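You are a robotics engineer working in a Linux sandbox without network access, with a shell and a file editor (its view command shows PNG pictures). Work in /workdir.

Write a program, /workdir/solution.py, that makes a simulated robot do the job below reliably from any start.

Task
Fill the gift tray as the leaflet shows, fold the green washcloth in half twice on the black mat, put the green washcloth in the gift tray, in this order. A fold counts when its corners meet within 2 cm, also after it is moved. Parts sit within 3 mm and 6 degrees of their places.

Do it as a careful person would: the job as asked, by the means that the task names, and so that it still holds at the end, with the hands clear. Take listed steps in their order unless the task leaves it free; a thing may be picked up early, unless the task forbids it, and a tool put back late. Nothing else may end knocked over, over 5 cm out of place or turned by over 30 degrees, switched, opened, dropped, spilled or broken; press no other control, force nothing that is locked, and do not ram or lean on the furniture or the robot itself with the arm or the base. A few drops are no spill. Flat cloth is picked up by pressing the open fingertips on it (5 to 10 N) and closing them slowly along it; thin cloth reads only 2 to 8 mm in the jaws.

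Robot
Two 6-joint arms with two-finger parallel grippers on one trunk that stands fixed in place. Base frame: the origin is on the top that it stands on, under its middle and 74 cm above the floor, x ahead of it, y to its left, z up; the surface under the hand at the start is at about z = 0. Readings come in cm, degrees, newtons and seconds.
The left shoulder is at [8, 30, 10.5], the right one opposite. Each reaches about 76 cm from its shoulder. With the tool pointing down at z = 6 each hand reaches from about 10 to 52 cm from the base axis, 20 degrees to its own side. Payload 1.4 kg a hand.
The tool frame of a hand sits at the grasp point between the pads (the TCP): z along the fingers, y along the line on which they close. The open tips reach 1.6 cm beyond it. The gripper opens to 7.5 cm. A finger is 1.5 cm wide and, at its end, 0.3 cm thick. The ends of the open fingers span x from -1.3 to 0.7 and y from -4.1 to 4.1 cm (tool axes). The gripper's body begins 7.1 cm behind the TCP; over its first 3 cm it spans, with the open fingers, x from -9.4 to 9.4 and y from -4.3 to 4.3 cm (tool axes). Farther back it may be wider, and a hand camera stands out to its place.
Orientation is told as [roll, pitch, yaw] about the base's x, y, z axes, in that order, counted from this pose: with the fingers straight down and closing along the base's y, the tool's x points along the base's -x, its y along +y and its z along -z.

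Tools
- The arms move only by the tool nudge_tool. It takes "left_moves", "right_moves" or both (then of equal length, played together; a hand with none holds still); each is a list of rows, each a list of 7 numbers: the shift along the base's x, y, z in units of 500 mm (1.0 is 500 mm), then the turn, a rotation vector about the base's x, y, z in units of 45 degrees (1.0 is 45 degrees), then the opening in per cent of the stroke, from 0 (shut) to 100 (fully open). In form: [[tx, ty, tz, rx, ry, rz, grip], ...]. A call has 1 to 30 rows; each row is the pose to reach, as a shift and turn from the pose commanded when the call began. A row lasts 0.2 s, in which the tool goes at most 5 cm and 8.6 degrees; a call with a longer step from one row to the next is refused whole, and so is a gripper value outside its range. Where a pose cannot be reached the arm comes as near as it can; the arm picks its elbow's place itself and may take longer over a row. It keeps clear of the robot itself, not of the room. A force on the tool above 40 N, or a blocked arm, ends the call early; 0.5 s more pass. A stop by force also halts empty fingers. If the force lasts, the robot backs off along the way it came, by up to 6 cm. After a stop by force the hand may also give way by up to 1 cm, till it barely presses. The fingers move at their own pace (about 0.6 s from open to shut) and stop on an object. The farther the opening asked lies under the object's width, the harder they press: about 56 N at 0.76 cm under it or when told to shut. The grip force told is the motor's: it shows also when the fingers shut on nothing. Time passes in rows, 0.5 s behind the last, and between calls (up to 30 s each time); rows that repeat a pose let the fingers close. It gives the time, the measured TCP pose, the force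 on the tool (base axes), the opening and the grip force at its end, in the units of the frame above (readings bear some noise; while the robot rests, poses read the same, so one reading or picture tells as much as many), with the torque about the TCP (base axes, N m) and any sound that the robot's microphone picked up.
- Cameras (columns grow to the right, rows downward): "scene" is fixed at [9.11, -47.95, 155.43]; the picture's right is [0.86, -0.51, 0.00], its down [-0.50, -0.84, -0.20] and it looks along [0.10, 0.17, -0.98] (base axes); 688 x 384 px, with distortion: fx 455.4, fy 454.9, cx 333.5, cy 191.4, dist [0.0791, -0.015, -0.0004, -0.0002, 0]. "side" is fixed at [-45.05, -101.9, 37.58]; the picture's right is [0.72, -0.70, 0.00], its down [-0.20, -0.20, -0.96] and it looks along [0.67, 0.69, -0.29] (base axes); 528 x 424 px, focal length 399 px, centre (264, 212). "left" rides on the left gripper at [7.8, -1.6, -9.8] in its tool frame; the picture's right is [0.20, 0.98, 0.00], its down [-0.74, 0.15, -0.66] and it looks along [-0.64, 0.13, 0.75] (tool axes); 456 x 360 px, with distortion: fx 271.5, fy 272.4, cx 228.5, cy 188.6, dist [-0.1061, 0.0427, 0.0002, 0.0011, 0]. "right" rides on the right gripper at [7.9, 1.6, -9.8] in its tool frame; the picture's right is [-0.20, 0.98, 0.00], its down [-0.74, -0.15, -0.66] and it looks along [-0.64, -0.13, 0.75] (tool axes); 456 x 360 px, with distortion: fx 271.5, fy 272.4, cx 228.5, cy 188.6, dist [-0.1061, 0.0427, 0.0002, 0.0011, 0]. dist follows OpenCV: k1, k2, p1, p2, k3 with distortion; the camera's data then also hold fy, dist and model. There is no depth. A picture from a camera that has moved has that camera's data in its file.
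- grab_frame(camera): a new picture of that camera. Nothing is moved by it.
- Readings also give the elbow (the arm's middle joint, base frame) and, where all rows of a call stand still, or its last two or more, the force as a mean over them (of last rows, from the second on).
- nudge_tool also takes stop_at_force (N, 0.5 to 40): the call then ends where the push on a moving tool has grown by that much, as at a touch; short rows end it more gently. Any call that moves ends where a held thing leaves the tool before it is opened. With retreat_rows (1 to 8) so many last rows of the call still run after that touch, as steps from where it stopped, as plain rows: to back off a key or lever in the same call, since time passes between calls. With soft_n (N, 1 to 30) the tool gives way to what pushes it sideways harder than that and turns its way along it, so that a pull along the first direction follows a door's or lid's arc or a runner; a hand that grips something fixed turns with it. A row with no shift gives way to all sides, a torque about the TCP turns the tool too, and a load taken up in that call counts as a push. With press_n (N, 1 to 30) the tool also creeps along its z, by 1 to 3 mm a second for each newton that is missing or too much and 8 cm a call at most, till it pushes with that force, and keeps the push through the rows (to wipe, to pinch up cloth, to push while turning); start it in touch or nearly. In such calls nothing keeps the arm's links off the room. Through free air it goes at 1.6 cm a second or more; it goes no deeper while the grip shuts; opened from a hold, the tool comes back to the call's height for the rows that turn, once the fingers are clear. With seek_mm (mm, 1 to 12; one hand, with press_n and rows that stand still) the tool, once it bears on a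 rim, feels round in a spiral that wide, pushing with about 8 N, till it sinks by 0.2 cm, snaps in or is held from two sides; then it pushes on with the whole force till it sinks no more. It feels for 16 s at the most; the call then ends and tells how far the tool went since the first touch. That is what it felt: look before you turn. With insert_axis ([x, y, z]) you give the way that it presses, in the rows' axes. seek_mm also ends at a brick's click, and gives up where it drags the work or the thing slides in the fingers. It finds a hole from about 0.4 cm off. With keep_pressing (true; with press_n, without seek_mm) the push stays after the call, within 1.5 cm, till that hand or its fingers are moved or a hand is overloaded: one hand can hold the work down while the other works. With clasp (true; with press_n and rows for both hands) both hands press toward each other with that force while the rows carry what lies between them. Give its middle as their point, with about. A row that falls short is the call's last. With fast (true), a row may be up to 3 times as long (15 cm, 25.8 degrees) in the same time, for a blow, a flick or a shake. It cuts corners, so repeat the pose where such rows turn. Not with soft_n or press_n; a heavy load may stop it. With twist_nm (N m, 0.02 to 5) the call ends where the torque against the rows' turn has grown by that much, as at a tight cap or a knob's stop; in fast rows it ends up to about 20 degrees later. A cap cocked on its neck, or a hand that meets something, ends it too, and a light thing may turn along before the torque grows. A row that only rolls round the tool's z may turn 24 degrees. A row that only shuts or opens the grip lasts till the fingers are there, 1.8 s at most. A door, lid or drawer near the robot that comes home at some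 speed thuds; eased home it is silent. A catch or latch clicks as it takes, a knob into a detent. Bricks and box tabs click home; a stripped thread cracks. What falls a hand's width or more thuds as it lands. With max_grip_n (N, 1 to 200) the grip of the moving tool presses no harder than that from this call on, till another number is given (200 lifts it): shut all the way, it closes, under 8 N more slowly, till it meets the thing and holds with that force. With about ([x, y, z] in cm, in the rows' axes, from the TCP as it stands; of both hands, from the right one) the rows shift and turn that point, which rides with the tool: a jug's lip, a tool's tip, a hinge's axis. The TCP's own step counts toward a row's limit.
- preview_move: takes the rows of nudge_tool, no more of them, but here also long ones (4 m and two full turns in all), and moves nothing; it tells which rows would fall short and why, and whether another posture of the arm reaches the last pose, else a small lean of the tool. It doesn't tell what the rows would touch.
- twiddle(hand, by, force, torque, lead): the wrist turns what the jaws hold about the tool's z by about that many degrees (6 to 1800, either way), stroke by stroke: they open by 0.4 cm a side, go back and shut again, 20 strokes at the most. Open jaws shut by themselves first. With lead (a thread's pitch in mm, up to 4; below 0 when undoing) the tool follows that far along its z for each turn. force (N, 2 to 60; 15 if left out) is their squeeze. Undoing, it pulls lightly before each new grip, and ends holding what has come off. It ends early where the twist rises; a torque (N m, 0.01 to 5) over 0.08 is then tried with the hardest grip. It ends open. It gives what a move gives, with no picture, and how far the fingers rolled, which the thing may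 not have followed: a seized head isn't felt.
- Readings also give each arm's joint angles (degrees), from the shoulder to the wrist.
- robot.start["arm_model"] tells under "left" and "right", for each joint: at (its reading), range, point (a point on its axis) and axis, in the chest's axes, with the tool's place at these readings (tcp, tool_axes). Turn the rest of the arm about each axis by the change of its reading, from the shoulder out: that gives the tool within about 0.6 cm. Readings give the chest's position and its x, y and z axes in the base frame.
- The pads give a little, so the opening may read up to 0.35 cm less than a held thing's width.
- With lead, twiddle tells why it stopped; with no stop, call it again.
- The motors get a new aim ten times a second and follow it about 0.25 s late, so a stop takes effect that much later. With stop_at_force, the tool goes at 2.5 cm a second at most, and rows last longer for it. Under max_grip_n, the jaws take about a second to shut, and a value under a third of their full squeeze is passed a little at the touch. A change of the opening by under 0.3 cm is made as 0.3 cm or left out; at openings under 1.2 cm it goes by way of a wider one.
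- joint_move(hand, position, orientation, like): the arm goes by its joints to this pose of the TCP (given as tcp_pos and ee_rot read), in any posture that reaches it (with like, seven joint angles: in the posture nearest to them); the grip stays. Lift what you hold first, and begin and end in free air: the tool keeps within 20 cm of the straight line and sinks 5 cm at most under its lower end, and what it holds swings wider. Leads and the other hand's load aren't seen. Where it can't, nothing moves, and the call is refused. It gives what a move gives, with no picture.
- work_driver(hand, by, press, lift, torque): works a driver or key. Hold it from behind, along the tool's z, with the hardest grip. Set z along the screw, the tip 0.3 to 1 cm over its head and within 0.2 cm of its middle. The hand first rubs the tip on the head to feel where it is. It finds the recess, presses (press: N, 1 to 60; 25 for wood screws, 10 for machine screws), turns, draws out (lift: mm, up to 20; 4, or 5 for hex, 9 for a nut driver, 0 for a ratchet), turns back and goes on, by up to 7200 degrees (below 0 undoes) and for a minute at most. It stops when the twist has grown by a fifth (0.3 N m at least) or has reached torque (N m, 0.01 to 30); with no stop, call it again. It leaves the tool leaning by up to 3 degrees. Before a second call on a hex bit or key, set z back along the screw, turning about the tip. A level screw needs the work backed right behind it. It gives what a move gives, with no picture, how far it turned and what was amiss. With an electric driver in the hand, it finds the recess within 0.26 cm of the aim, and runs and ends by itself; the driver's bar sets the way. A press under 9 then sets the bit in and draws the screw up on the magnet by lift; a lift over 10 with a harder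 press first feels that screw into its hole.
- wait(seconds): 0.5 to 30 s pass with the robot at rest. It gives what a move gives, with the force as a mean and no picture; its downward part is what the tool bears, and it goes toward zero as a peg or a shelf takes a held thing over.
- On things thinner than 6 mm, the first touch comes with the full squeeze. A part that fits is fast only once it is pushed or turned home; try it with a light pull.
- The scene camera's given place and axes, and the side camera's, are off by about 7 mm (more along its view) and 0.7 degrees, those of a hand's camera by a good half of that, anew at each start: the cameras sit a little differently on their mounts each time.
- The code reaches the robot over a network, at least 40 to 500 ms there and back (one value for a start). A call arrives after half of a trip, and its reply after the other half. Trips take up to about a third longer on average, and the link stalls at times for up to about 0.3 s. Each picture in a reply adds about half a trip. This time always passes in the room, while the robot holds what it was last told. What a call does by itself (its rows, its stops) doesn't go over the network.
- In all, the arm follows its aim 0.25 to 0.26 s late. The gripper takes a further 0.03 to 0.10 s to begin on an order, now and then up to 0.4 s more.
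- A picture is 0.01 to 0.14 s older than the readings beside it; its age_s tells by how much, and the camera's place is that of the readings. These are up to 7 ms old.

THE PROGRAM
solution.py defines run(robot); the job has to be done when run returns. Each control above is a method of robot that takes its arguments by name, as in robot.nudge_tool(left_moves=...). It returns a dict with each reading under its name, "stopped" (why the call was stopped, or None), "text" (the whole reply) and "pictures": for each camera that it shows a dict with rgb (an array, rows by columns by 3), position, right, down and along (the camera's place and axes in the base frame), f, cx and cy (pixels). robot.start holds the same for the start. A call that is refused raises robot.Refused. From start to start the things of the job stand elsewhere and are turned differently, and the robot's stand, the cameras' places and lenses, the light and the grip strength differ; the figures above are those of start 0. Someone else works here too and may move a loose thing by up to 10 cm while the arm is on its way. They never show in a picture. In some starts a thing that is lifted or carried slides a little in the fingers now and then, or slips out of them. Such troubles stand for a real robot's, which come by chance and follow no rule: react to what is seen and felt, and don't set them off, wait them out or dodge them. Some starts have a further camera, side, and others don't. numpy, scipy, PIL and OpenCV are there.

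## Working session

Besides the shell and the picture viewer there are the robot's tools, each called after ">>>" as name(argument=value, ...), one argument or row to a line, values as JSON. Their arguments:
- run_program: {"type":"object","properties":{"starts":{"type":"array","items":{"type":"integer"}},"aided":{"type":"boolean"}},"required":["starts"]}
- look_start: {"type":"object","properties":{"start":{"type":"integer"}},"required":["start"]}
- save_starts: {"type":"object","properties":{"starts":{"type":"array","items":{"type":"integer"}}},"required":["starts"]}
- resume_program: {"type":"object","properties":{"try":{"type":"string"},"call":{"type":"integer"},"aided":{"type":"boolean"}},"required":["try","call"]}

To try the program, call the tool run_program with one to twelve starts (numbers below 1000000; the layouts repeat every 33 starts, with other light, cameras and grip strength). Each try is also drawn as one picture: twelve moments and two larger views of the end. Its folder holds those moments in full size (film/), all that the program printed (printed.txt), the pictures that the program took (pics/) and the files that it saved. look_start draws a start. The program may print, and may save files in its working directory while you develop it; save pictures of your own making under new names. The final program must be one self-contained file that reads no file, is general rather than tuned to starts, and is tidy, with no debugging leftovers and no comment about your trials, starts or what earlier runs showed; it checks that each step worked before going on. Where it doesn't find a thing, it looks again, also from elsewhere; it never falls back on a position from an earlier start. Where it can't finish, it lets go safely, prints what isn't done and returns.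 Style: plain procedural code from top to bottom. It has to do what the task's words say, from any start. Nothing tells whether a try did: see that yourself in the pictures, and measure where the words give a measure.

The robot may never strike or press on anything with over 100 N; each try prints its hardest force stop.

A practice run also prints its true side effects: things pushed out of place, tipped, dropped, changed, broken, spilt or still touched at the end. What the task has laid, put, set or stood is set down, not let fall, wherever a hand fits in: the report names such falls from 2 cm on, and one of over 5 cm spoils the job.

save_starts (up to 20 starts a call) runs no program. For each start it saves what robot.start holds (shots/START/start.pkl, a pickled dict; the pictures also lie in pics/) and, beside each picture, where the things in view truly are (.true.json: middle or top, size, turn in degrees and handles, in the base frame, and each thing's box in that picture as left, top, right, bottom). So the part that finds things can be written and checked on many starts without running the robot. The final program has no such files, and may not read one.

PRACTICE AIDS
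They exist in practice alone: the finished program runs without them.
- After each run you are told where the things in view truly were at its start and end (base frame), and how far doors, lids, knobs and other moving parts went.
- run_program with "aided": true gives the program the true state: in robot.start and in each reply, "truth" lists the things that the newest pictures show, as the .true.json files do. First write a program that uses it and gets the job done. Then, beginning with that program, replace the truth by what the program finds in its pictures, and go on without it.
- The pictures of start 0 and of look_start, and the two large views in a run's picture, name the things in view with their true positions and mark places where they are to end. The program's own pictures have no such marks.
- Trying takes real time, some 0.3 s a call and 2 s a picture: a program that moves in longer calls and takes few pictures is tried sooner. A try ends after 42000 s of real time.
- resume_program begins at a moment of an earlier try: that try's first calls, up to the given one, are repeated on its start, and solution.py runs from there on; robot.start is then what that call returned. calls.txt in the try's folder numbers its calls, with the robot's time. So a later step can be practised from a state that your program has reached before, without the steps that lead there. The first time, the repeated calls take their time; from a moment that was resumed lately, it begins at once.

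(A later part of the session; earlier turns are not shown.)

```bash
cd /workdir && ls src && wc -l src/*.py && cat build.sh && cat src/a_core.py
```

```text
a_core.py
b_fit.py
c_motion.py
d_find.py
dev.py
dev0.py
e_survey.py
exp.py
f_parts.py
g_cloth.py
old
w_run.py
x1.py
x2.py
x3.py
x4.py
x5.py
x6.py
x7.py
xlib.py
   217 src/a_core.py
   316 src/b_fit.py
   214 src/c_motion.py
   213 src/d_find.py
    46 src/dev.py
    62 src/dev0.py
   131 src/e_survey.py
    36 src/exp.py
   231 src/f_parts.py
   357 src/g_cloth.py
     9 src/w_run.py
    30 src/x1.py
    49 src/x2.py
    73 src/x3.py
    71 src/x4.py
    80 src/x5.py
    12 src/x6.py
    25 src/x7.py
    23 src/xlib.py
  2195 total
#!/bin/bash
# build.sh            -> final program;  build.sh dev [exp.py] -> with logging wrapper
cd /workdir
if [ -z "$1" ]; then cat src/[a-w]_*.py | grep -v '^ *log(' | grep -v 'view.fit = fit' > solution.py
else (cat src/[a-w]_*.py; echo; echo "MAIN = globals().get('run')"; cat src/dev.py; [ -n "$2" ] && cat src/xlib.py src/$2) > solution.py; fi
python3 -m py_compile solution.py && echo built $(wc -l < solution.py) lines
"""Fill the gift tray, fold the washcloth twice and lay it in the tray.

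Lengths are in cm. A pose is a 4 x 4 matrix in the base frame. The arms' readings are
a few degrees off, so every hand picture of the tray or the mat refines a model of that
error, and all poses below are true poses unless they are called 'read'.
"""
from itertools import combinations, permutations, product
from types import SimpleNamespace

import cv2
import numpy as np
from scipy.spatial.transform import Rotation

# The robot.
SIDE = {'left': 1, 'right': -1}
UP = np.array([0.0, 0.0, 1.0])
DOWN = [0, 0, -1]
POINTING_DOWN = np.diag([-1.0, 1.0, -1.0])
SHOULDER_RADIUS, UPPER_ARM, FOREARM, WRIST_LINK = 2.0, 26.4, 25.23, 7.46
WRIST_CENTRE = np.array([-4.4, 0.0, -16.5])
JOINT_LOW = np.radians([-140, -80, 14, -84, -80, -113])
JOINT_HIGH = np.radians([140, 110, 152, 84, 80, 113])
ELBOW_OFFSET = np.radians(13.75)
OPEN = 7.5
TIP = 1.4
REACH = 68
TABLE_BACK = -9
MAST_RADIUS = 4.8
FOOT_SIZE = np.array([7.5, 20.5, 4.0])

# The things of the job.
TRAY_SIZE = np.array([24.4, 28.4, 2.8])
TRAY_WALL = 0.6
STRIP_EDGE = -6.4
BAY_CENTRE = np.array([0.0, 3.6, 0.6])
BAY_SIZE = np.array([23.2, 20.0, 30.0])
RECESSES = np.array([[x, -10.3, 2.65] for x in (9.0, 3.0, -3.0, -9.0)])
RECESS_RADIUS = 2.59
MAT_SIZE = np.array([31.0, 32.0, 0.3])
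LEAFLET_SIZE = np.array([32.0, 42.4, 1.0])
LEAFLET_SLOPE = np.radians(57)
DRAWING_CENTRE, DRAWING_SCALE = np.array([6.55, -10.1, 0.0]), 0.443
CLOTH_SIZE = np.array([28.3, 28.3, 0.6])
CORNER_SIGNS = np.array([[-1, 1, 0], [-1, -1, 0], [1, -1, 0], [1, 1, 0]])
CANDLES = ('blue', 'purple', 'cream', 'pink')
SIZES = {'glass': (2.5, 3.5), **{colour: (2.07, 5.95) for colour in CANDLES}}
WICK, ROUNDING = 0.8, 0.05
GRIP_HEIGHT = {'glass': 3.2, **{colour: 5.2 for colour in CANDLES}}
SEAT_HEIGHT = {'glass': 1.6, **{colour: 2.15 for colour in CANDLES}}

# How cloth of one, two and four layers is pinched at an edge: how far in the inner finger
# stands and how far out the outer one, the height of the pile, the greatest tilt that keeps
# the outer finger on the mat, the hand's lean, and the least gap of a good pinch.
PINCHES = {1: SimpleNamespace(depth=3.2, margin=1.1, pile=0.3, tilt=5, lean=18, gap=0.29),
           2: SimpleNamespace(depth=4.3, margin=1.2, pile=0.5, tilt=10, lean=3, gap=0.55),
           4: SimpleNamespace(depth=4.4, margin=1.3, pile=1.25, tilt=27, lean=5, gap=0.62)}
PILE_HEIGHT = {1: 0.5, 2: 1.0, 4: 2.0}

# Hue and its spread (degrees), least and greatest saturation, least brightness.
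COLOURS = {'glass': (15, 17, 0.2, 2, 0.12), 'wood': (31, 6, 0.32, 2, 0.12),
           'cloth': (135, 45, 0.13, 2, 0.12), 'blue': (212, 14, 0.3, 2, 0.2),
           'purple': (265, 20, 0.25, 2, 0.2), 'pink': (339, 18, 0.2, 2, 0.25),
           'cream': (48, 18, 0.075, 0.3, 0.33)}

# What the pictures refine: name -> how far off it may be at first (cm and radians).
ARM_DOUBT = [1.0, 0.5, 0.5] + list(np.radians([0.4, 1.0, 0.6, 0.8, 0.6, 2.7, 2.2, 2.7]))
MOUNT_DOUBT = [0.4, 0.4, 0.4] + list(np.radians([0.6] * 3))
FIXED_DOUBT = [0.8, 0.8, 0.8] + list(np.radians([0.8] * 3))
PLACE_DOUBT = [2.5, 2.5, np.radians(4)]
DOUBT = {'left': ARM_DOUBT, 'right': ARM_DOUBT,
         'left camera': MOUNT_DOUBT, 'right camera': MOUNT_DOUBT,
         'scene camera': FIXED_DOUBT, 'side camera': FIXED_DOUBT,
         'tray': PLACE_DOUBT, 'mat': PLACE_DOUBT}
PLAY = [0.12, 0.12, 0.12] + list(np.radians([0.3] * 3))
SLOT = {name: np.arange(end - len(DOUBT[name]), end)
        for name, end in zip(DOUBT, np.cumsum([len(d) for d in DOUBT.values()]))}

state = SimpleNamespace()


class GiveUp(Exception):
    """A step cannot be finished."""


# ---------------------------------------------------------------- poses and kinematics

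def unit(vectors):
    return vectors / np.maximum(np.linalg.norm(vectors, axis=-1, keepdims=True), 1e-9)


def make_pose(position, rotation):
    shape = np.broadcast_shapes(np.shape(position)[:-1], np.shape(rotation)[:-2])
    pose = np.zeros(shape + (4, 4))
    pose[..., :3, :3], pose[..., :3, 3], pose[..., 3, 3] = rotation, position, 1.0
    return pose


def small_pose(six):
    return make_pose(six[:3], cv2.Rodrigues(np.array(six[3:], float))[0])


def flat_pose(place):
    return small_pose([place[0], place[1], 0.0, 0.0, 0.0, place[2]])


def tool_pose(position, yaw=0.0, lean=0.0):
    """The hand faces along yaw, camera behind; lean tips the fingers forward (degrees)."""
    angles = np.stack(np.broadcast_arrays(yaw, np.negative(lean)), -1)
    turn = Rotation.from_euler('ZY', angles, degrees=True).as_matrix()
    return make_pose(position, turn @ POINTING_DOWN)


def shifted(pose, shift):
    return make_pose(pose[..., :3, 3] + shift, pose[..., :3, :3])


def apply(pose, points):
    return np.asarray(points) @ np.swapaxes(pose[..., :3, :3], -1, -2) + (
        pose[:3, 3] if pose.ndim == 2 else pose[..., None, :3, 3])


def turn_between(first, second):
    """Rotation vector in degrees that takes the first pose to the second."""
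    turn = second[..., :3, :3] @ np.swapaxes(first[..., :3, :3], -1, -2)
    return Rotation.from_matrix(turn).as_rotvec(degrees=True)


def arm_plane(swing):
    """The outward and the sideways direction of an arm that is swung by this angle."""
    zero = np.zeros_like(swing)
    return (np.stack([np.cos(swing), np.sin(swing), zero], -1),
            np.stack([-np.sin(swing), np.cos(swing), zero], -1))


def tilted(outward, angle):
    return outward * np.sin(angle)[..., None] + UP * np.cos(angle)[..., None]


def joints_of(hand, pose):
    """Swing, shoulder, elbow, wrist pitch, wrist yaw and roll; the elbow is 0 out of reach."""
    tool_x, tool_z = pose[..., :3, 0], pose[..., :3, 2]
    wrist = pose[..., :3, 3] + pose[..., :3, :3] @ WRIST_CENTRE - state.base[hand]
    swing = np.arctan2(wrist[..., 1], wrist[..., 0])
    outward, sideways = arm_plane(swing)
    pitch = np.arctan2((tool_z * outward).sum(-1), tool_z[..., 2]) % (2 * np.pi)
    out = (wrist * outward).sum(-1) - SHOULDER_RADIUS - WRIST_LINK * np.sin(pitch)
    high = wrist[..., 2] - WRIST_LINK * np.cos(pitch)
    cosine = (out ** 2 + high ** 2 - UPPER_ARM ** 2 - FOREARM ** 2) / (2 * UPPER_ARM * FOREARM)
    elbow = np.arccos(np.clip(cosine, -1, 1))
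    shoulder = np.arctan2(out, high) - np.arctan2(FOREARM * np.sin(elbow),
                                                  UPPER_ARM + FOREARM * np.cos(elbow))
    unrolled = tilted(outward, pitch + np.pi / 2)
    roll = np.arctan2((tool_x * np.cross(tool_z, unrolled)).sum(-1), (tool_x * unrolled).sum(-1))
    return np.stack([swing, shoulder, elbow, pitch - shoulder - elbow - ELBOW_OFFSET,
                     np.arcsin(np.clip((tool_z * sideways).sum(-1), -1, 1)), roll], -1)


def arm_points(hand, joints):
    """Shoulder, elbow, wrist pitch axis and wrist centre."""
    outward = arm_plane(joints[..., 0])[0]
    forearm = joints[..., 1] + joints[..., 2]
    shoulder = state.base[hand] + SHOULDER_RADIUS * outward
    elbow = shoulder + UPPER_ARM * tilted(outward, joints[..., 1])
    wrist = elbow + FOREARM * tilted(outward, forearm)
    return shoulder, elbow, wrist, wrist + WRIST_LINK * tilted(
        outward, forearm + joints[..., 3] + ELBOW_OFFSET)


def pose_from(hand, joints):
    outward, sideways = arm_plane(joints[..., 0])
    pitch = joints[..., 1:4].sum(-1) + ELBOW_OFFSET
    yaw, roll = joints[..., 4:5], joints[..., 5:6]
    tool_z = tilted(outward, pitch) * np.cos(yaw) + sideways * np.sin(yaw)
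    unrolled = tilted(outward, pitch + np.pi / 2)
    tool_x = unrolled * np.cos(roll) + np.cross(tool_z, unrolled) * np.sin(roll)
    rotation = np.stack([tool_x, np.cross(tool_z, tool_x), tool_z], -1)
    return make_pose(arm_points(hand, joints)[3] - rotation @ WRIST_CENTRE, rotation)


def stand_error(hand, error):
    """The first five of an arm's errors shift and tilt its stand; the rest offset its joints."""
    foot = make_pose(state.base[hand] * [1, 1, 0], np.eye(3))
    return foot @ small_pose(np.r_[error[:5], 0.0]) @ np.linalg.inv(foot)


def true_from_read(hand, read, error):
    return stand_error(hand, error) @ pose_from(hand, joints_of(hand, read) + error[5:])


def read_joints(hand, pose):
    error = known(hand)
    return joints_of(hand, np.linalg.inv(stand_error(hand, error)) @ pose) - error[5:]


def reachable(hand, pose):
    joints = read_joints(hand, pose)
    return ((joints > JOINT_LOW) & (joints < JOINT_HIGH)).all(-1)


def known(name):
    return state.estimate[SLOT[name]]


def read_pose(hand):
    angles = state.reading[hand + '_ee_rot']
    turn = Rotation.from_euler('xyz', angles, degrees=True).as_matrix()
    return make_pose(state.reading[hand + '_tcp_pos'], turn @ POINTING_DOWN)


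def hand_pose(hand):
    return true_from_read(hand, read_pose(hand), known(hand))


def finger_gap(hand):
    return state.reading[hand + '_finger_gap']
```

```bash
cd /workdir && cat src/c_motion.py && cat src/g_cloth.py
```

```text
# ---------------------------------------------------------------- keeping clear

def hand_balls(hand, opening):
    """The hand as balls (x, y, z, radius) in the tool's frame."""
    balls = []
    for z, back, thick in ((1.6, -0.6, 0.3), (0.4, -1.5, 0.5), (-0.8, -2.4, 0.7), (-2, -3.3, 1.0),
                           (-3.4, -5.2, 1.5), (-4.8, -9.4, 2.1), (-7, -9.4, 2.2)):
        for x in np.linspace(back, 0.8, int(2.5 - back / 1.5)):
            balls += [[x, side * (opening / 2 + y), z, 0] for side in (1, -1) for y in (0, thick)]
    balls += [[x, y, -7.6, 1.3] for x in (-8, -4.4, -1) for y in (-4, 0, 4)]
    balls += [[-4.4, 0, z, 3.3] for z in (-10, -13, -16.5)]
    camera = state.mount[hand][:3, 3]
    balls += [[*point, 0.7] for point in np.linspace([-1, 0, -11], camera, 4, endpoint=False)]
    return np.array(balls + [[*camera, 1.9]])


def to_post(points, foot, radius, height, axis=UP):
    along = (points - foot) @ axis
    out = np.linalg.norm(points - foot - along[..., None] * axis, axis=-1) - radius
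    above = abs(along - height / 2) - height / 2
    return np.hypot(np.maximum(out, 0), np.maximum(above, 0)) + np.minimum(np.maximum(out, above), 0)


def to_box(points, pose, size):
    beyond = abs((points - pose[:3, 3]) @ pose[:3, :3]) - np.asarray(size) / 2
    return np.linalg.norm(np.maximum(beyond, 0), axis=-1) + np.minimum(beyond.max(-1), 0)


def to_rod(points, first, last, radius):
    along = (last - first)[..., None, :]
    offset = points - first[..., None, :]
    share = np.clip((offset * along).sum(-1) / (along ** 2).sum(-1), 0, 1)
    return np.linalg.norm(offset - share[..., None] * along, axis=-1) - radius


def clearance(hand, poses, opening, skip=(), load=None):
    """The least distance from the arm, and from what it holds, to the things around."""
    joints = joints_of(hand, poses)
    shoulder, elbow, wrist, centre = arm_points(hand, joints)
    balls = hand_balls(hand, opening)
    if load is not None:
        balls = np.vstack([balls, load])
    forward = tilted(arm_plane(joints[..., 0])[0], joints[..., 1:4].sum(-1) + ELBOW_OFFSET - np.pi / 2)
    arm = np.stack([centre + 6.5 * forward, wrist, (2 * wrist + elbow) / 3, (wrist + 2 * elbow) / 3], -2)
    own = apply(poses, balls[:, :3])
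    points, radii = np.concatenate([own, arm], -2), np.r_[balls[:, 3], [4.2] * 4]
    away = [to_post(points, np.zeros(3), MAST_RADIUS, 150)]
    away += [to_post(points, part.foot, SIZES[part.kind][0],
                     SIZES[part.kind][1] + WICK * (part.kind in CANDLES), part.axis)
             for part in state.parts if not any(part is other for other in skip)]
    boxes = {name: to_box(points, *box) for name, box in obstacles().items()}
    boxes['tray'] = np.maximum(boxes['tray'], -to_box(points, *bay_box()))
    away += [distances for name, distances in boxes.items() if name not in skip]
    itself = np.minimum(to_rod(own, shoulder, elbow, 4.0), to_post(own, state.base[hand] * [1, 1, 0], 5.0, 13))
    return np.minimum((np.min(away, 0) - radii).min(-1), (itself - balls[:, 3]).min(-1))


def bay_box():
    """The free room over the floor of the tray's bay."""
    return flat_pose(known('tray')) @ make_pose(BAY_CENTRE, np.eye(3)), BAY_SIZE


def obstacles():
    boxes = {'tray': (shifted(flat_pose(known('tray')), UP * TRAY_SIZE[2] / 2), TRAY_SIZE)}
    for hand, base in state.base.items():
        boxes[hand + ' foot'] = make_pose(base * [1, 1, 0], np.eye(3)), FOOT_SIZE
    if state.leaflet is not None:
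        boxes['leaflet'] = state.leaflet, LEAFLET_SIZE
    return boxes


# ---------------------------------------------------------------- moving

def between(first, last, count):
    """Evenly spaced poses after the first, up to the last."""
    shares = np.arange(1, count + 1)[:, None] / count
    turns = Rotation.from_rotvec(shares * turn_between(first, last), degrees=True).as_matrix()
    return make_pose(first[:3, 3] + shares * (last[:3, 3] - first[:3, 3]), turns @ first[:3, :3])


def eased(hand, poses):
    """The poses, tipped outward or inward by as little as brings them within reach."""
    poses = np.array(poses)
    leans = np.radians(sorted(np.arange(-30, 70), key=abs))
    for k in np.flatnonzero(~reachable(hand, poses)):
        sideways = arm_plane(joints_of(hand, poses[k])[0])[1]
        turns = Rotation.from_rotvec(-leans[:, None] * sideways).as_matrix()
        options = make_pose(poses[k, :3, 3], turns @ poses[k, :3, :3])
        poses[k] = options[reachable(hand, options).argmax()]
    return poses


def follow(paths, opening=None, step=3.5, hold=0, **options):
    """Moves the hands together through their lists of poses; returns why it stopped, if so."""
    reads = {hand: np.concatenate([[read_pose(hand)], pose_from(hand, read_joints(hand, np.array(path)))])
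             for hand, path in paths.items()}
    sizes = np.max([np.maximum(np.linalg.norm(np.diff(read[:, :3, 3], axis=0), axis=1) / step,
                               np.linalg.norm(turn_between(read[:-1], read[1:]), axis=1) / 7.5)
                    for read in reads.values()], 0)
    counts = np.maximum(np.ceil(sizes), 1).astype(int)
    dense = {hand: np.concatenate([read[:1]] + [between(*leg) for leg in zip(read, read[1:], counts)]
                                  + [read[-1:]] * hold) for hand, read in reads.items()}
    if opening is not None:
        state.opening.update({hand: opening for hand in paths})
    for first in range(0, counts.sum() + hold, 30):
        rows = {hand: rows_for(poses[first], poses[first + 1:first + 31], state.opening[hand])
                for hand, poses in dense.items()}
        if nudge(rows, **options):
            break
    return state.reading['stopped']


def rows_for(origin, poses, openings):
    grips = np.clip(np.broadcast_to(openings, len(poses)) / OPEN * 100, 0, 100)
    return np.column_stack([(poses[:, :3, 3] - origin[:3, 3]) / 50, turn_between(origin, poses) / 45, grips])


def nudge(rows, **options):
    moves = {hand + '_moves': np.round(table, 5).tolist() for hand, table in rows.items()}
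    state.reading = state.robot.nudge_tool(**moves, **options)
    return state.reading['stopped']


def grip(hands, openings, **options):
    """Works the fingers through these openings while the hands stand still."""
    state.opening.update({hand: openings[-1] for hand in hands})
    still = np.tile(np.eye(4), (len(openings), 1, 1))
    return nudge({hand: rows_for(np.eye(4), still, np.array(openings)) for hand in hands}, **options)


def press_down(hands, force, rows, **options):
    """Lets the hands sink till they bear with this force, for the time of so many rows."""
    still = np.tile(np.eye(4), (rows, 1, 1))
    return nudge({hand: rows_for(np.eye(4), still, state.opening[hand]) for hand in hands},
                 press_n=force, insert_axis=DOWN, **options)


def nudge_by(hand, shift, **options):
    return follow({hand: [shifted(hand_pose(hand), shift)]}, **options)


def settle(goals, within):
    """Makes up for the joints' sag and friction till the hands are this near to their goals."""
    for _ in range(3):
        off = {hand: [goal] for hand, goal in goals.items()
               if np.linalg.norm(hand_pose(hand)[:3, 3] - goal[:3, 3]) > within
               or np.linalg.norm(turn_between(hand_pose(hand), goal)) > 1}
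        if not off:
            break
        follow(off)


def aim(view, pose):
    """The goal that brings the hand to a pose that was measured in its latest picture."""
    return hand_pose(view.camera) @ np.linalg.inv(tool_in(view)) @ pose


def swing_path(hand, first, last, height):
    """Up to this height, round the arm's base, and down to the last pose."""
    raised = eased(hand, [shifted(pose, UP * max(height - pose[2, 3], 0)) for pose in (first, last)])
    joints = joints_of(hand, raised)
    offsets = raised[:, :3, 3] - state.base[hand]
    polar = np.column_stack([np.hypot(offsets[:, 0], offsets[:, 1]),
                             np.arctan2(offsets[:, 1], offsets[:, 0]), raised[:, 2, 3]])
    radius, angle, level = np.linspace(*polar, 61).T
    places = (state.base[hand] + radius[:, None] * arm_plane(angle)[0]) * [1, 1, 0] + level[:, None] * UP
    across = make_pose(places, pose_from(hand, np.linspace(*joints, 61))[:, :3, :3])
    legs = [np.concatenate([[first], between(first, raised[0], 15)]), across,
            np.concatenate([raised[1:], between(raised[1], last, 15)])]
    return [eased(hand, leg) for leg in legs]


def thinned(leg):
    """As few of a fine path's poses as make rows of a brisk length."""
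    lengths = np.maximum(np.linalg.norm(np.diff(leg[:, :3, 3], axis=0), axis=1) / 3.0,
                         np.linalg.norm(turn_between(leg[:-1], leg[1:]), axis=1) / 6.3)
    gone = np.r_[0, np.cumsum(lengths)]
    marks = np.linspace(0, gone[-1], int(np.ceil(gone[-1] - 0.02)) + 1)[1:]
    return list(leg[abs(gone - marks[:, None]).argmin(1)])


def plan_travel(hand, goal, skip=(), load=None):
    """A way to the goal at the lowest height that keeps clear of everything."""
    here, opening = hand_pose(hand), state.opening[hand]
    ends = clearance(hand, np.array([here, goal]), opening, skip, load)
    best_room, best = -np.inf, None
    for height in np.arange(min(here[2, 3], goal[2, 3]), 26, 1.5):
        up, across, down = legs = swing_path(hand, here, goal, height)
        room = min(clearance(hand, up, opening, skip, load).min() - min(ends[0] - 0.3, 1.0),
                   clearance(hand, across, opening, skip, load).min() - min(ends.min() + 1.0, 1.8),
                   clearance(hand, down, opening, skip, load).min() - min(ends[1] - 0.3, 1.0))
        if room > best_room + 0.05:
            best_room, best = room, legs
        if room >= 0:
            break
    up, across, down = (thinned(leg) for leg in best)
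    return up + up[-1:] + across + (across[-1:] if down else []) + down + [goal]


def travel(goals, opening=None, skip=(), load=None):
    """Takes one or both hands through free air to their goals."""
    if opening is not None:
        state.opening.update({hand: opening for hand in goals})
    paths = {hand: plan_travel(hand, goal, skip, load) for hand, goal in goals.items()}
    length = max(len(path) for path in paths.values())
    return follow({hand: path + path[-1:] * (length - len(path)) for hand, path in paths.items()})


def heading(hand, point):
    """Yaw in degrees of the way from the arm's base to the point."""
    offset = np.asarray(point)[..., :2] - state.base[hand][:2]
    return np.degrees(np.arctan2(offset[..., 1], offset[..., 0]))


# ---------------------------------------------------------------- seeing the washcloth
# The cloth's corners are listed near left, near right, far right, far left.

def nearest_hand(point):
    return min(SIDE, key=lambda hand: np.linalg.norm(point - state.base[hand]))


def rest_pose(hand):
    return eased(hand, [tool_pose(state.base[hand] * [1, 1, 0] + [24, 0, 14], 0, 10)])[0]


def at_rest(hand):
    return np.linalg.norm(hand_pose(hand)[:3, 3] - rest_pose(hand)[:3, 3]) < 3


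def rest(hands):
    """Lifts these hands out of the way, in front of their shoulders."""
    for hand in hands:
        if not at_rest(hand):
            travel({hand: rest_pose(hand)})


def work_alone(hand):
    rest([other for other in SIDE if other != hand])


def look_down_on(point, hand, turn):
    work_alone(hand)
    offset = (point - state.base[hand]) * [1, 1, 0]
    short = np.interp(np.linalg.norm(offset), [20, 40], [0, 2.5])
    poses = eased(hand, tool_pose(point * [1, 1, 0] - short * unit(offset) + 12 * UP,
                                  heading(hand, point) + turn + np.array([0, 25, -25])))
    return look_from(hand, poses[np.minimum(clearance(hand, poses, OPEN), 1.5).argmax()])


def footprint(view, grid, layers):
    """Which of these places on the ground are under the cloth, and which are in sight."""
    pixels = [pixels_of(view, grid + height * UP) for height in (0.05, PILE_HEIGHT[layers] + 0.05)]
    green = np.min([sample(paint(view, 'cloth'), where) for where in pixels], 0) > 0.5
    seen = np.all([in_sight(view, where) for where in pixels], 0)
    _, labels, stats, _ = cv2.connectedComponentsWithStats(
        cv2.morphologyEx((green & seen).astype(np.uint8), cv2.MORPH_OPEN, np.ones((3, 3))))
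    return (labels > 0) & (stats[labels, cv2.CC_STAT_AREA] > 150), seen


def outermost(view, grid, outward, layers):
    """The cloth's outermost point among these places, and whether it is in plain sight."""
    cloth, seen = footprint(view, grid, layers)
    if not cloth.any():
        return None, False
    reach = np.where(cloth, grid @ outward, -np.inf)
    point = grid[reach > reach.max() - 0.1].mean(0) + 0.05 * outward
    inside = reach.max() < (grid @ outward).max() - 0.5
    return point, inside and seen[np.linalg.norm(grid - point, axis=-1) < 0.7].all()


def corner_near(view, guess, outward, layers, reach):
    count = int(20 * reach) + 1
    corner, sure = outermost(view, nearby(guess, reach, count).reshape(count, count, 3), outward, layers)
    return corner, sure and abs(corner - guess).max() < reach - 0.5


def find_corner(guess, outward, layers, hand):
    for turn in (0, 30, -30, 0, 30):
        view = look_down_on(guess, hand, turn)
        corner, sure = corner_near(view, guess, outward, layers, 8)
        if view.registered and sure:
            return corner
        if corner is None:
            guess = guess - 6 * outward
        elif view.registered:
            guess = corner
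    raise GiveUp('a corner of the washcloth is not to be seen')


def see_cloth(guesses, layers):
    """Looks down on each corner of the cloth's outline; returns where they are."""
    found = np.zeros((4, 3))
    for hand in sorted(SIDE, key=at_rest):
        for k, outward in enumerate(diagonals_of(guesses)):
            if nearest_hand(guesses[k]) == hand:
                found[k] = from_mat(find_corner(guesses[k], outward, layers, hand))
    log('SEEN', layers, (found + TRUE_MAT())[:, :2].ravel(), sides_of(found), cloth_truth())
    return on_mat(found)


def axes_of(corners):
    """The cloth's directions away from the robot and to its left."""
    ahead, left = CORNER_SIGNS[:, :2].T @ corners * [1, 1, 0]
    ahead = unit(unit(ahead) + np.cross(unit(left), UP))
    return ahead, np.cross(UP, ahead)


def diagonals_of(corners):
    return unit(CORNER_SIGNS[:, :2] @ np.array(axes_of(corners)))


def sides_of(corners):
    """The lengths of the near, right, far and left side."""
    return np.linalg.norm(corners - np.roll(corners, -1, 0), axis=1)


# ---------------------------------------------------------------- handling the washcloth

def turned(direction, angle):
    return Rotation.from_rotvec(UP * angle, degrees=True).apply(direction)


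def tips_pose(point, inward, side, lean, tilt=0.0):
    """The hand with its tips on the point, closing along inward and facing to one side of it.

    The tilt lifts the inner finger.
    """
    yaw = np.degrees(np.arctan2(inward[1], inward[0])) + 90 * side
    turn = Rotation.from_rotvec(np.cross(inward, UP) * tilt, degrees=True).as_matrix() @ tool_pose(point, yaw, lean)[..., :3, :3]
    return make_pose(point - TIP * turn[..., 2], turn)


def tips_of(hand):
    return apply(hand_pose(hand), [0, 0, TIP])


def pinch_pose(pinch, gap, height=0.0):
    """The hand at this gap, with the inner finger on the cloth and the outer one on the mat.

    As the gap closes the hand leads a little, since the soft arm lags behind.
    """
    style, gap = pinch.style, max(gap, 0.8)
    tilt = min(np.arcsin(min(style.pile / gap, 1)), np.radians(style.tilt))
    rise = max(gap / 2 * np.sin(tilt), 0.6 * style.pile - gap / 2 * np.sin(tilt))
    back = gap / 2 * np.cos(tilt) - 0.12 * (pinch.opening - gap)
    return tips_pose(pinch.inner - back * pinch.inward + (height + rise) * UP,
                     pinch.inward, pinch.side, pinch.lean, np.degrees(tilt))


def margin_at(edge, inward, style):
    """How far beside the cloth the outer finger can stand without hooking the mat's edge."""
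    margins = np.arange(0.45, style.margin + 0.01, 0.05)
    fits = (abs(from_mat(edge - margins[:, None] * inward)) < MAT_SIZE / 2 - 0.45)[:, :2].all(1)
    return margins[fits].max(initial=margins[0])


def landing(pinch):
    """Where the tips go, and their direction there, to lay the source corner on the target."""
    offset, inward = pinch.inner - pinch.source, pinch.inward
    if pinch.folds:
        way = unit(pinch.target - pinch.source)
        offset, inward = offset - 2 * (offset @ way) * way, 2 * (inward @ way) * way - inward
    return pinch.target + offset + pinch.shift, inward


def plan_pinch(hand, layers, edge, inward, **aims):
    """How the hand best stands to pinch the cloth at this point of its edge and to lay it down."""
    style, leans = PINCHES[layers], np.arange(-12, 43, 3)

    def best_lean(*poses):
        poses = np.array(poses)
        room = clearance(hand, poses.reshape(-1, 4, 4), style.depth + 1).reshape(len(poses), -1).min(0)
        costs = (((leans - style.lean) / 15) ** 2 + 10 * np.maximum(0.8 - room, 0)
                 + 100 * ~reachable(hand, poses).all(0))
        return leans[costs.argmin()], costs.min()

    options = []
    for side, skew in product((1, -1), (0, 10, -10, 20, -20, 30, -30)):
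        way = turned(inward, skew)
        pinch = SimpleNamespace(layers=layers, style=style, edge=edge, inward=way, inner=edge + style.depth * way,
                                opening=style.depth + margin_at(edge, way, style), side=side, lean=leans, **aims)
        tips, direction = landing(pinch)
        pinch.lean, first = best_lean(pinch_pose(pinch, pinch.opening + 0.8), pinch_pose(pinch, 0, 1))
        pinch.last_lean, last = best_lean(*(tips_pose(tips + UP * lift, direction, side, leans) for lift in (0, 2)))
        options.append((first + last + (skew / 10) ** 2, pinch))
    cost, pinch = min(options, key=lambda option: option[0])
    if cost > 100:
        raise GiveUp('the washcloth is out of reach')
    return pinch


def hover(pinches):
    """Brings the open hands just over their edges and measures those anew.

    Returns the pictures, or None if an edge is not where it was seen.
    """
    state.opening.update({hand: pinch.opening for hand, pinch in pinches.items()})
    travel({hand: eased(hand, [pinch_pose(pinch, pinch.opening, 3)])[0] for hand, pinch in pinches.items()})
    views = {hand: look(hand) for hand in pinches}
    along, across = np.meshgrid(np.linspace(-4, 4, 81), np.linspace(-0.5, 0.5, 11))
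    for hand, pinch in pinches.items():
        register(views[hand])
        strip = pinch.edge + along[..., None] * pinch.inward + across[..., None] * np.cross(UP, pinch.inward)
        edge, sure = outermost(views[hand], strip, -pinch.inward, pinch.layers)
        off = np.inf if edge is None else (edge - pinch.edge) @ pinch.inward
        log('hover', hand, 'lean', pinch.lean, pinch.last_lean, sure, 'off %.2f open %.2f' % (off, pinch.opening), 'reg %.2f %d' % (views[hand].fit.share, views[hand].fit.count))
        if abs(off) > 1.5:
            return None
        edge = pinch.edge + sure * off * pinch.inward
        pinch.inner = edge + (finger_gap(hand) - margin_at(edge, pinch.inward, pinch.style)) * pinch.inward
    return views


def close_on(pinches, views):
    """Presses the open fingertips on the cloth and sweeps the outer finger to the inner one."""
    goals = {hand: aim(views[hand], pinch_pose(pinch, pinch.opening, 1.0)) for hand, pinch in pinches.items()}
    follow({hand: [goal] for hand, goal in goals.items()})
    settle(goals, 0.2)
    press_down(pinches, 7, 5, max_grip_n=200)
    log('touch', *[tips_of(hand) - pinch_pose(pinch, pinch.opening)[:3] @ [0, 0, TIP, 1] for hand, pinch in pinches.items()])
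    state.opening.update({hand: 0.0 for hand in pinches})
    for _ in range(4):
        count, rows = max(int((max(map(finger_gap, pinches)) - 1.6) / 0.35), 0), {}
        for hand, pinch in pinches.items():
            gaps = np.linspace(finger_gap(hand), min(finger_gap(hand), 1.6), count + 1)
            poses = np.array([pinch_pose(pinch, gap) for gap in [*gaps, gaps[-1]]])
            rows[hand] = rows_for(poses[0], poses[1:], np.r_[gaps[1:], 0])
        if not nudge(rows, press_n=7, insert_axis=DOWN):
            break
    log('pinched', *[(tips_of(hand) - pinch.inner, finger_gap(hand)) for hand, pinch in pinches.items()])


def spread_out(hand, pinch):
    """Lets go with the inner finger standing, so that the outer one smooths the edge flat."""
    gaps = np.linspace(1.3, pinch.style.depth + 1, 9)
    state.opening[hand] = gaps[-1]
    nudge({hand: rows_for(np.eye(4), make_pose(-(gaps[:, None] - 0.8) / 2 * pinch.inward, np.eye(3)), gaps)})
    log('opened', dev_look(hand))
    follow({hand: eased(hand, [shifted(hand_pose(hand), 7 * UP)])}, step=2)


def take_cloth(pinches):
    """Pinches the cloth with these hands; if one gets no good hold, all let go again."""
    views = hover(pinches)
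    if views is None:
        return False
    close_on(pinches, views)
    if all(pinch.style.gap < finger_gap(hand) < 2 for hand, pinch in pinches.items()):
        return True
    for hand, pinch in pinches.items():
        spread_out(hand, pinch)
    return False


def carry(paths, **options):
    """Takes the pinched cloth along these paths; returns whether every hand still holds it."""
    for _ in range(4):
        stopped = follow(paths, **options)
        if min(finger_gap(hand) for hand in paths) < 0.12:
            return False
        if not stopped:
            break
        done = min(np.linalg.norm(path[:, :3, 3] - hand_pose(hand)[:3, 3], axis=1).argmin()
                   for hand, path in paths.items())
        paths = {hand: path[min(done + 1, len(path) - 1):] for hand, path in paths.items()}
    return True


def lift_off(hands):
    """Opens the fingers a little and draws them up out of the cloth."""
    lifts, gaps = np.array([0.1, 0.2, 0.3, 1, 2.5, 4.5, 7]), np.array([1.4, 2.2, 3, 3, 3, 3, 3])
    state.opening.update({hand: gaps[-1] for hand in hands})
    paths = {hand: eased(hand, shifted(hand_pose(hand), lifts[:, None] * UP)) for hand in hands}
    if nudge({hand: rows_for(hand_pose(hand), path, gaps) for hand, path in paths.items()}):
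        follow({hand: path[-1:] for hand, path in paths.items()})


def arc_of(hand, pinch, first):
    """The way from the pinch over the cloth to the landing."""
    shares = np.linspace(0, 1, 17)[1:, None]
    last = tips_pose(*landing(pinch), pinch.side, pinch.last_lean)
    lifts = pinch.height * np.minimum(2.5 * np.minimum(shares, 1 - shares), 1)
    return eased(hand, shifted(between(first, last, len(shares)), lifts * UP))


def fold_over(pinches):
    """Lays the pinched edge on the opposite one, which is measured again on the way."""
    firsts = {hand: tips_pose(tips_of(hand), pinch.inward, pinch.side, pinch.lean) for hand, pinch in pinches.items()}
    if carry({hand: arc_of(hand, pinch, firsts[hand])[:11] for hand, pinch in pinches.items()}):
        arcs = {}
        for hand, pinch in pinches.items():
            view = look(hand)
            if register(view):
                corner, sure = corner_near(view, pinch.target, pinch.outward, pinch.layers, 2.5)
                log('target', hand, sure, corner is not None and corner - pinch.target)
                if sure:
                    pinch.target = corner
            arcs[hand] = aim(view, arc_of(hand, pinch, firsts[hand])[11:])
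        if carry(arcs):
            settle({hand: arc[-1] for hand, arc in arcs.items()}, 0.25)
        log('landed', *[(hand_pose(hand)[:3, 3] - arc[-1, :3, 3], finger_gap(hand)) for hand, arc in arcs.items()])
    lift_off(list(pinches))


def first_fold(corners):
    """Folds the far half onto the near half with both hands; returns the new outline."""
    for _ in range(4):
        ahead, left = axes_of(corners)
        pinches = {hand: plan_pinch(hand, 1, corners[far] - 1.3 * SIDE[hand] * left, -ahead, folds=True, height=8,
                                    source=corners[far], target=corners[near], outward=diagonals_of(corners)[near],
                                    shift=-1.4 * ahead - inset * left + 1.0 * UP)
                   for hand, near, far, inset in (('left', 0, 3, 0.7), ('right', 1, 2, 0.0))}
        if take_cloth(pinches):
            fold_over(pinches)
            return see_cloth((corners + corners[[0, 1, 1, 0]]) / 2, 2)
        corners = see_cloth(corners, 1)
    raise GiveUp('the washcloth cannot be pinched')


def second_fold(corners):
    """Folds the left half onto the right half with the left hand; returns the new outline."""
    for _ in range(4):
        ahead, left = axes_of(corners)
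        work_alone('left')
        pinches = {'left': plan_pinch('left', 2, corners[0] + 6.1 * ahead, -left, folds=True, height=9,
                                      source=corners[0], target=corners[1], outward=diagonals_of(corners)[1],
                                      shift=-0.2 * ahead - 1.6 * left + 1.7 * UP)}
        if take_cloth(pinches):
            fold_over(pinches)
            return see_cloth((corners + corners[[1, 1, 2, 2]]) / 2, 4)
        corners = see_cloth(corners, 2)
    raise GiveUp('the folded washcloth cannot be pinched')


def lay_in_bay(hand, pinch):
    """Lifts the pinched edge high over the tray's wall and draws it down onto the bay's floor."""
    first, (last, inward), height = tips_of(hand), landing(pinch), pinch.height
    across = np.cross(inward, UP) * ((last - first) @ np.cross(inward, UP))
    steps = [(first + 0.15 * across, height / 2 + 1, pinch.style.tilt), (first + 0.5 * across - inward, height, 20),
             (first + across - 5 * inward, height, 15), (last + 8 * inward, height, 15),
             (last + 4 * inward, 0.7 * height + 0.5, 12), (last + 1.5 * inward, 3.2, 8), (last, last[2], 5)]
    path = eased(hand, [tips_pose(point * [1, 1, 0] + level * UP, inward, pinch.side, pinch.last_lean, tilt)
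                        for point, level, tilt in steps])
    if carry({hand: path[:4]}, step=2) and carry({hand: path[4:]}, step=2):
        press_down([hand], 4, 2)
    log('laid', tips_of(hand) - last, finger_gap(hand), dev_look(hand))
    spread_out(hand, pinch)


def put_in_tray(corners):
    """Takes the folded cloth by its loose corners and lays it in the bay; returns its outline."""
    goals = on_tray(BAY_CENTRE + CORNER_SIGNS * 6.7)
    for _ in range(4):
        ahead, left = axes_of(corners)
        hand = 'right' if np.linalg.norm(corners[1] - state.base['right']) < 35 else 'left'
        work_alone(hand)
        pinch = plan_pinch(hand, 4, corners[1] + OFF[0] * ahead, left, folds=False, height=9,
                           source=corners[1], target=goals[1], shift=0.3 * ahead - 0.5 * left + 1.3 * UP)
        if take_cloth({hand: pinch}):
            lay_in_bay(hand, pinch)
            return see_cloth(goals, 4)
        corners = see_cloth(corners, 4)
    raise GiveUp('the folded washcloth cannot be pinched')


def fold_and_pack():
    corners = see_cloth(on_mat(CORNER_SIGNS * CLOTH_SIZE / 2 + UP * MAT_SIZE[2]), 1)
    put_in_tray(second_fold(first_fold(corners)))


OFF = [3.0]
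```

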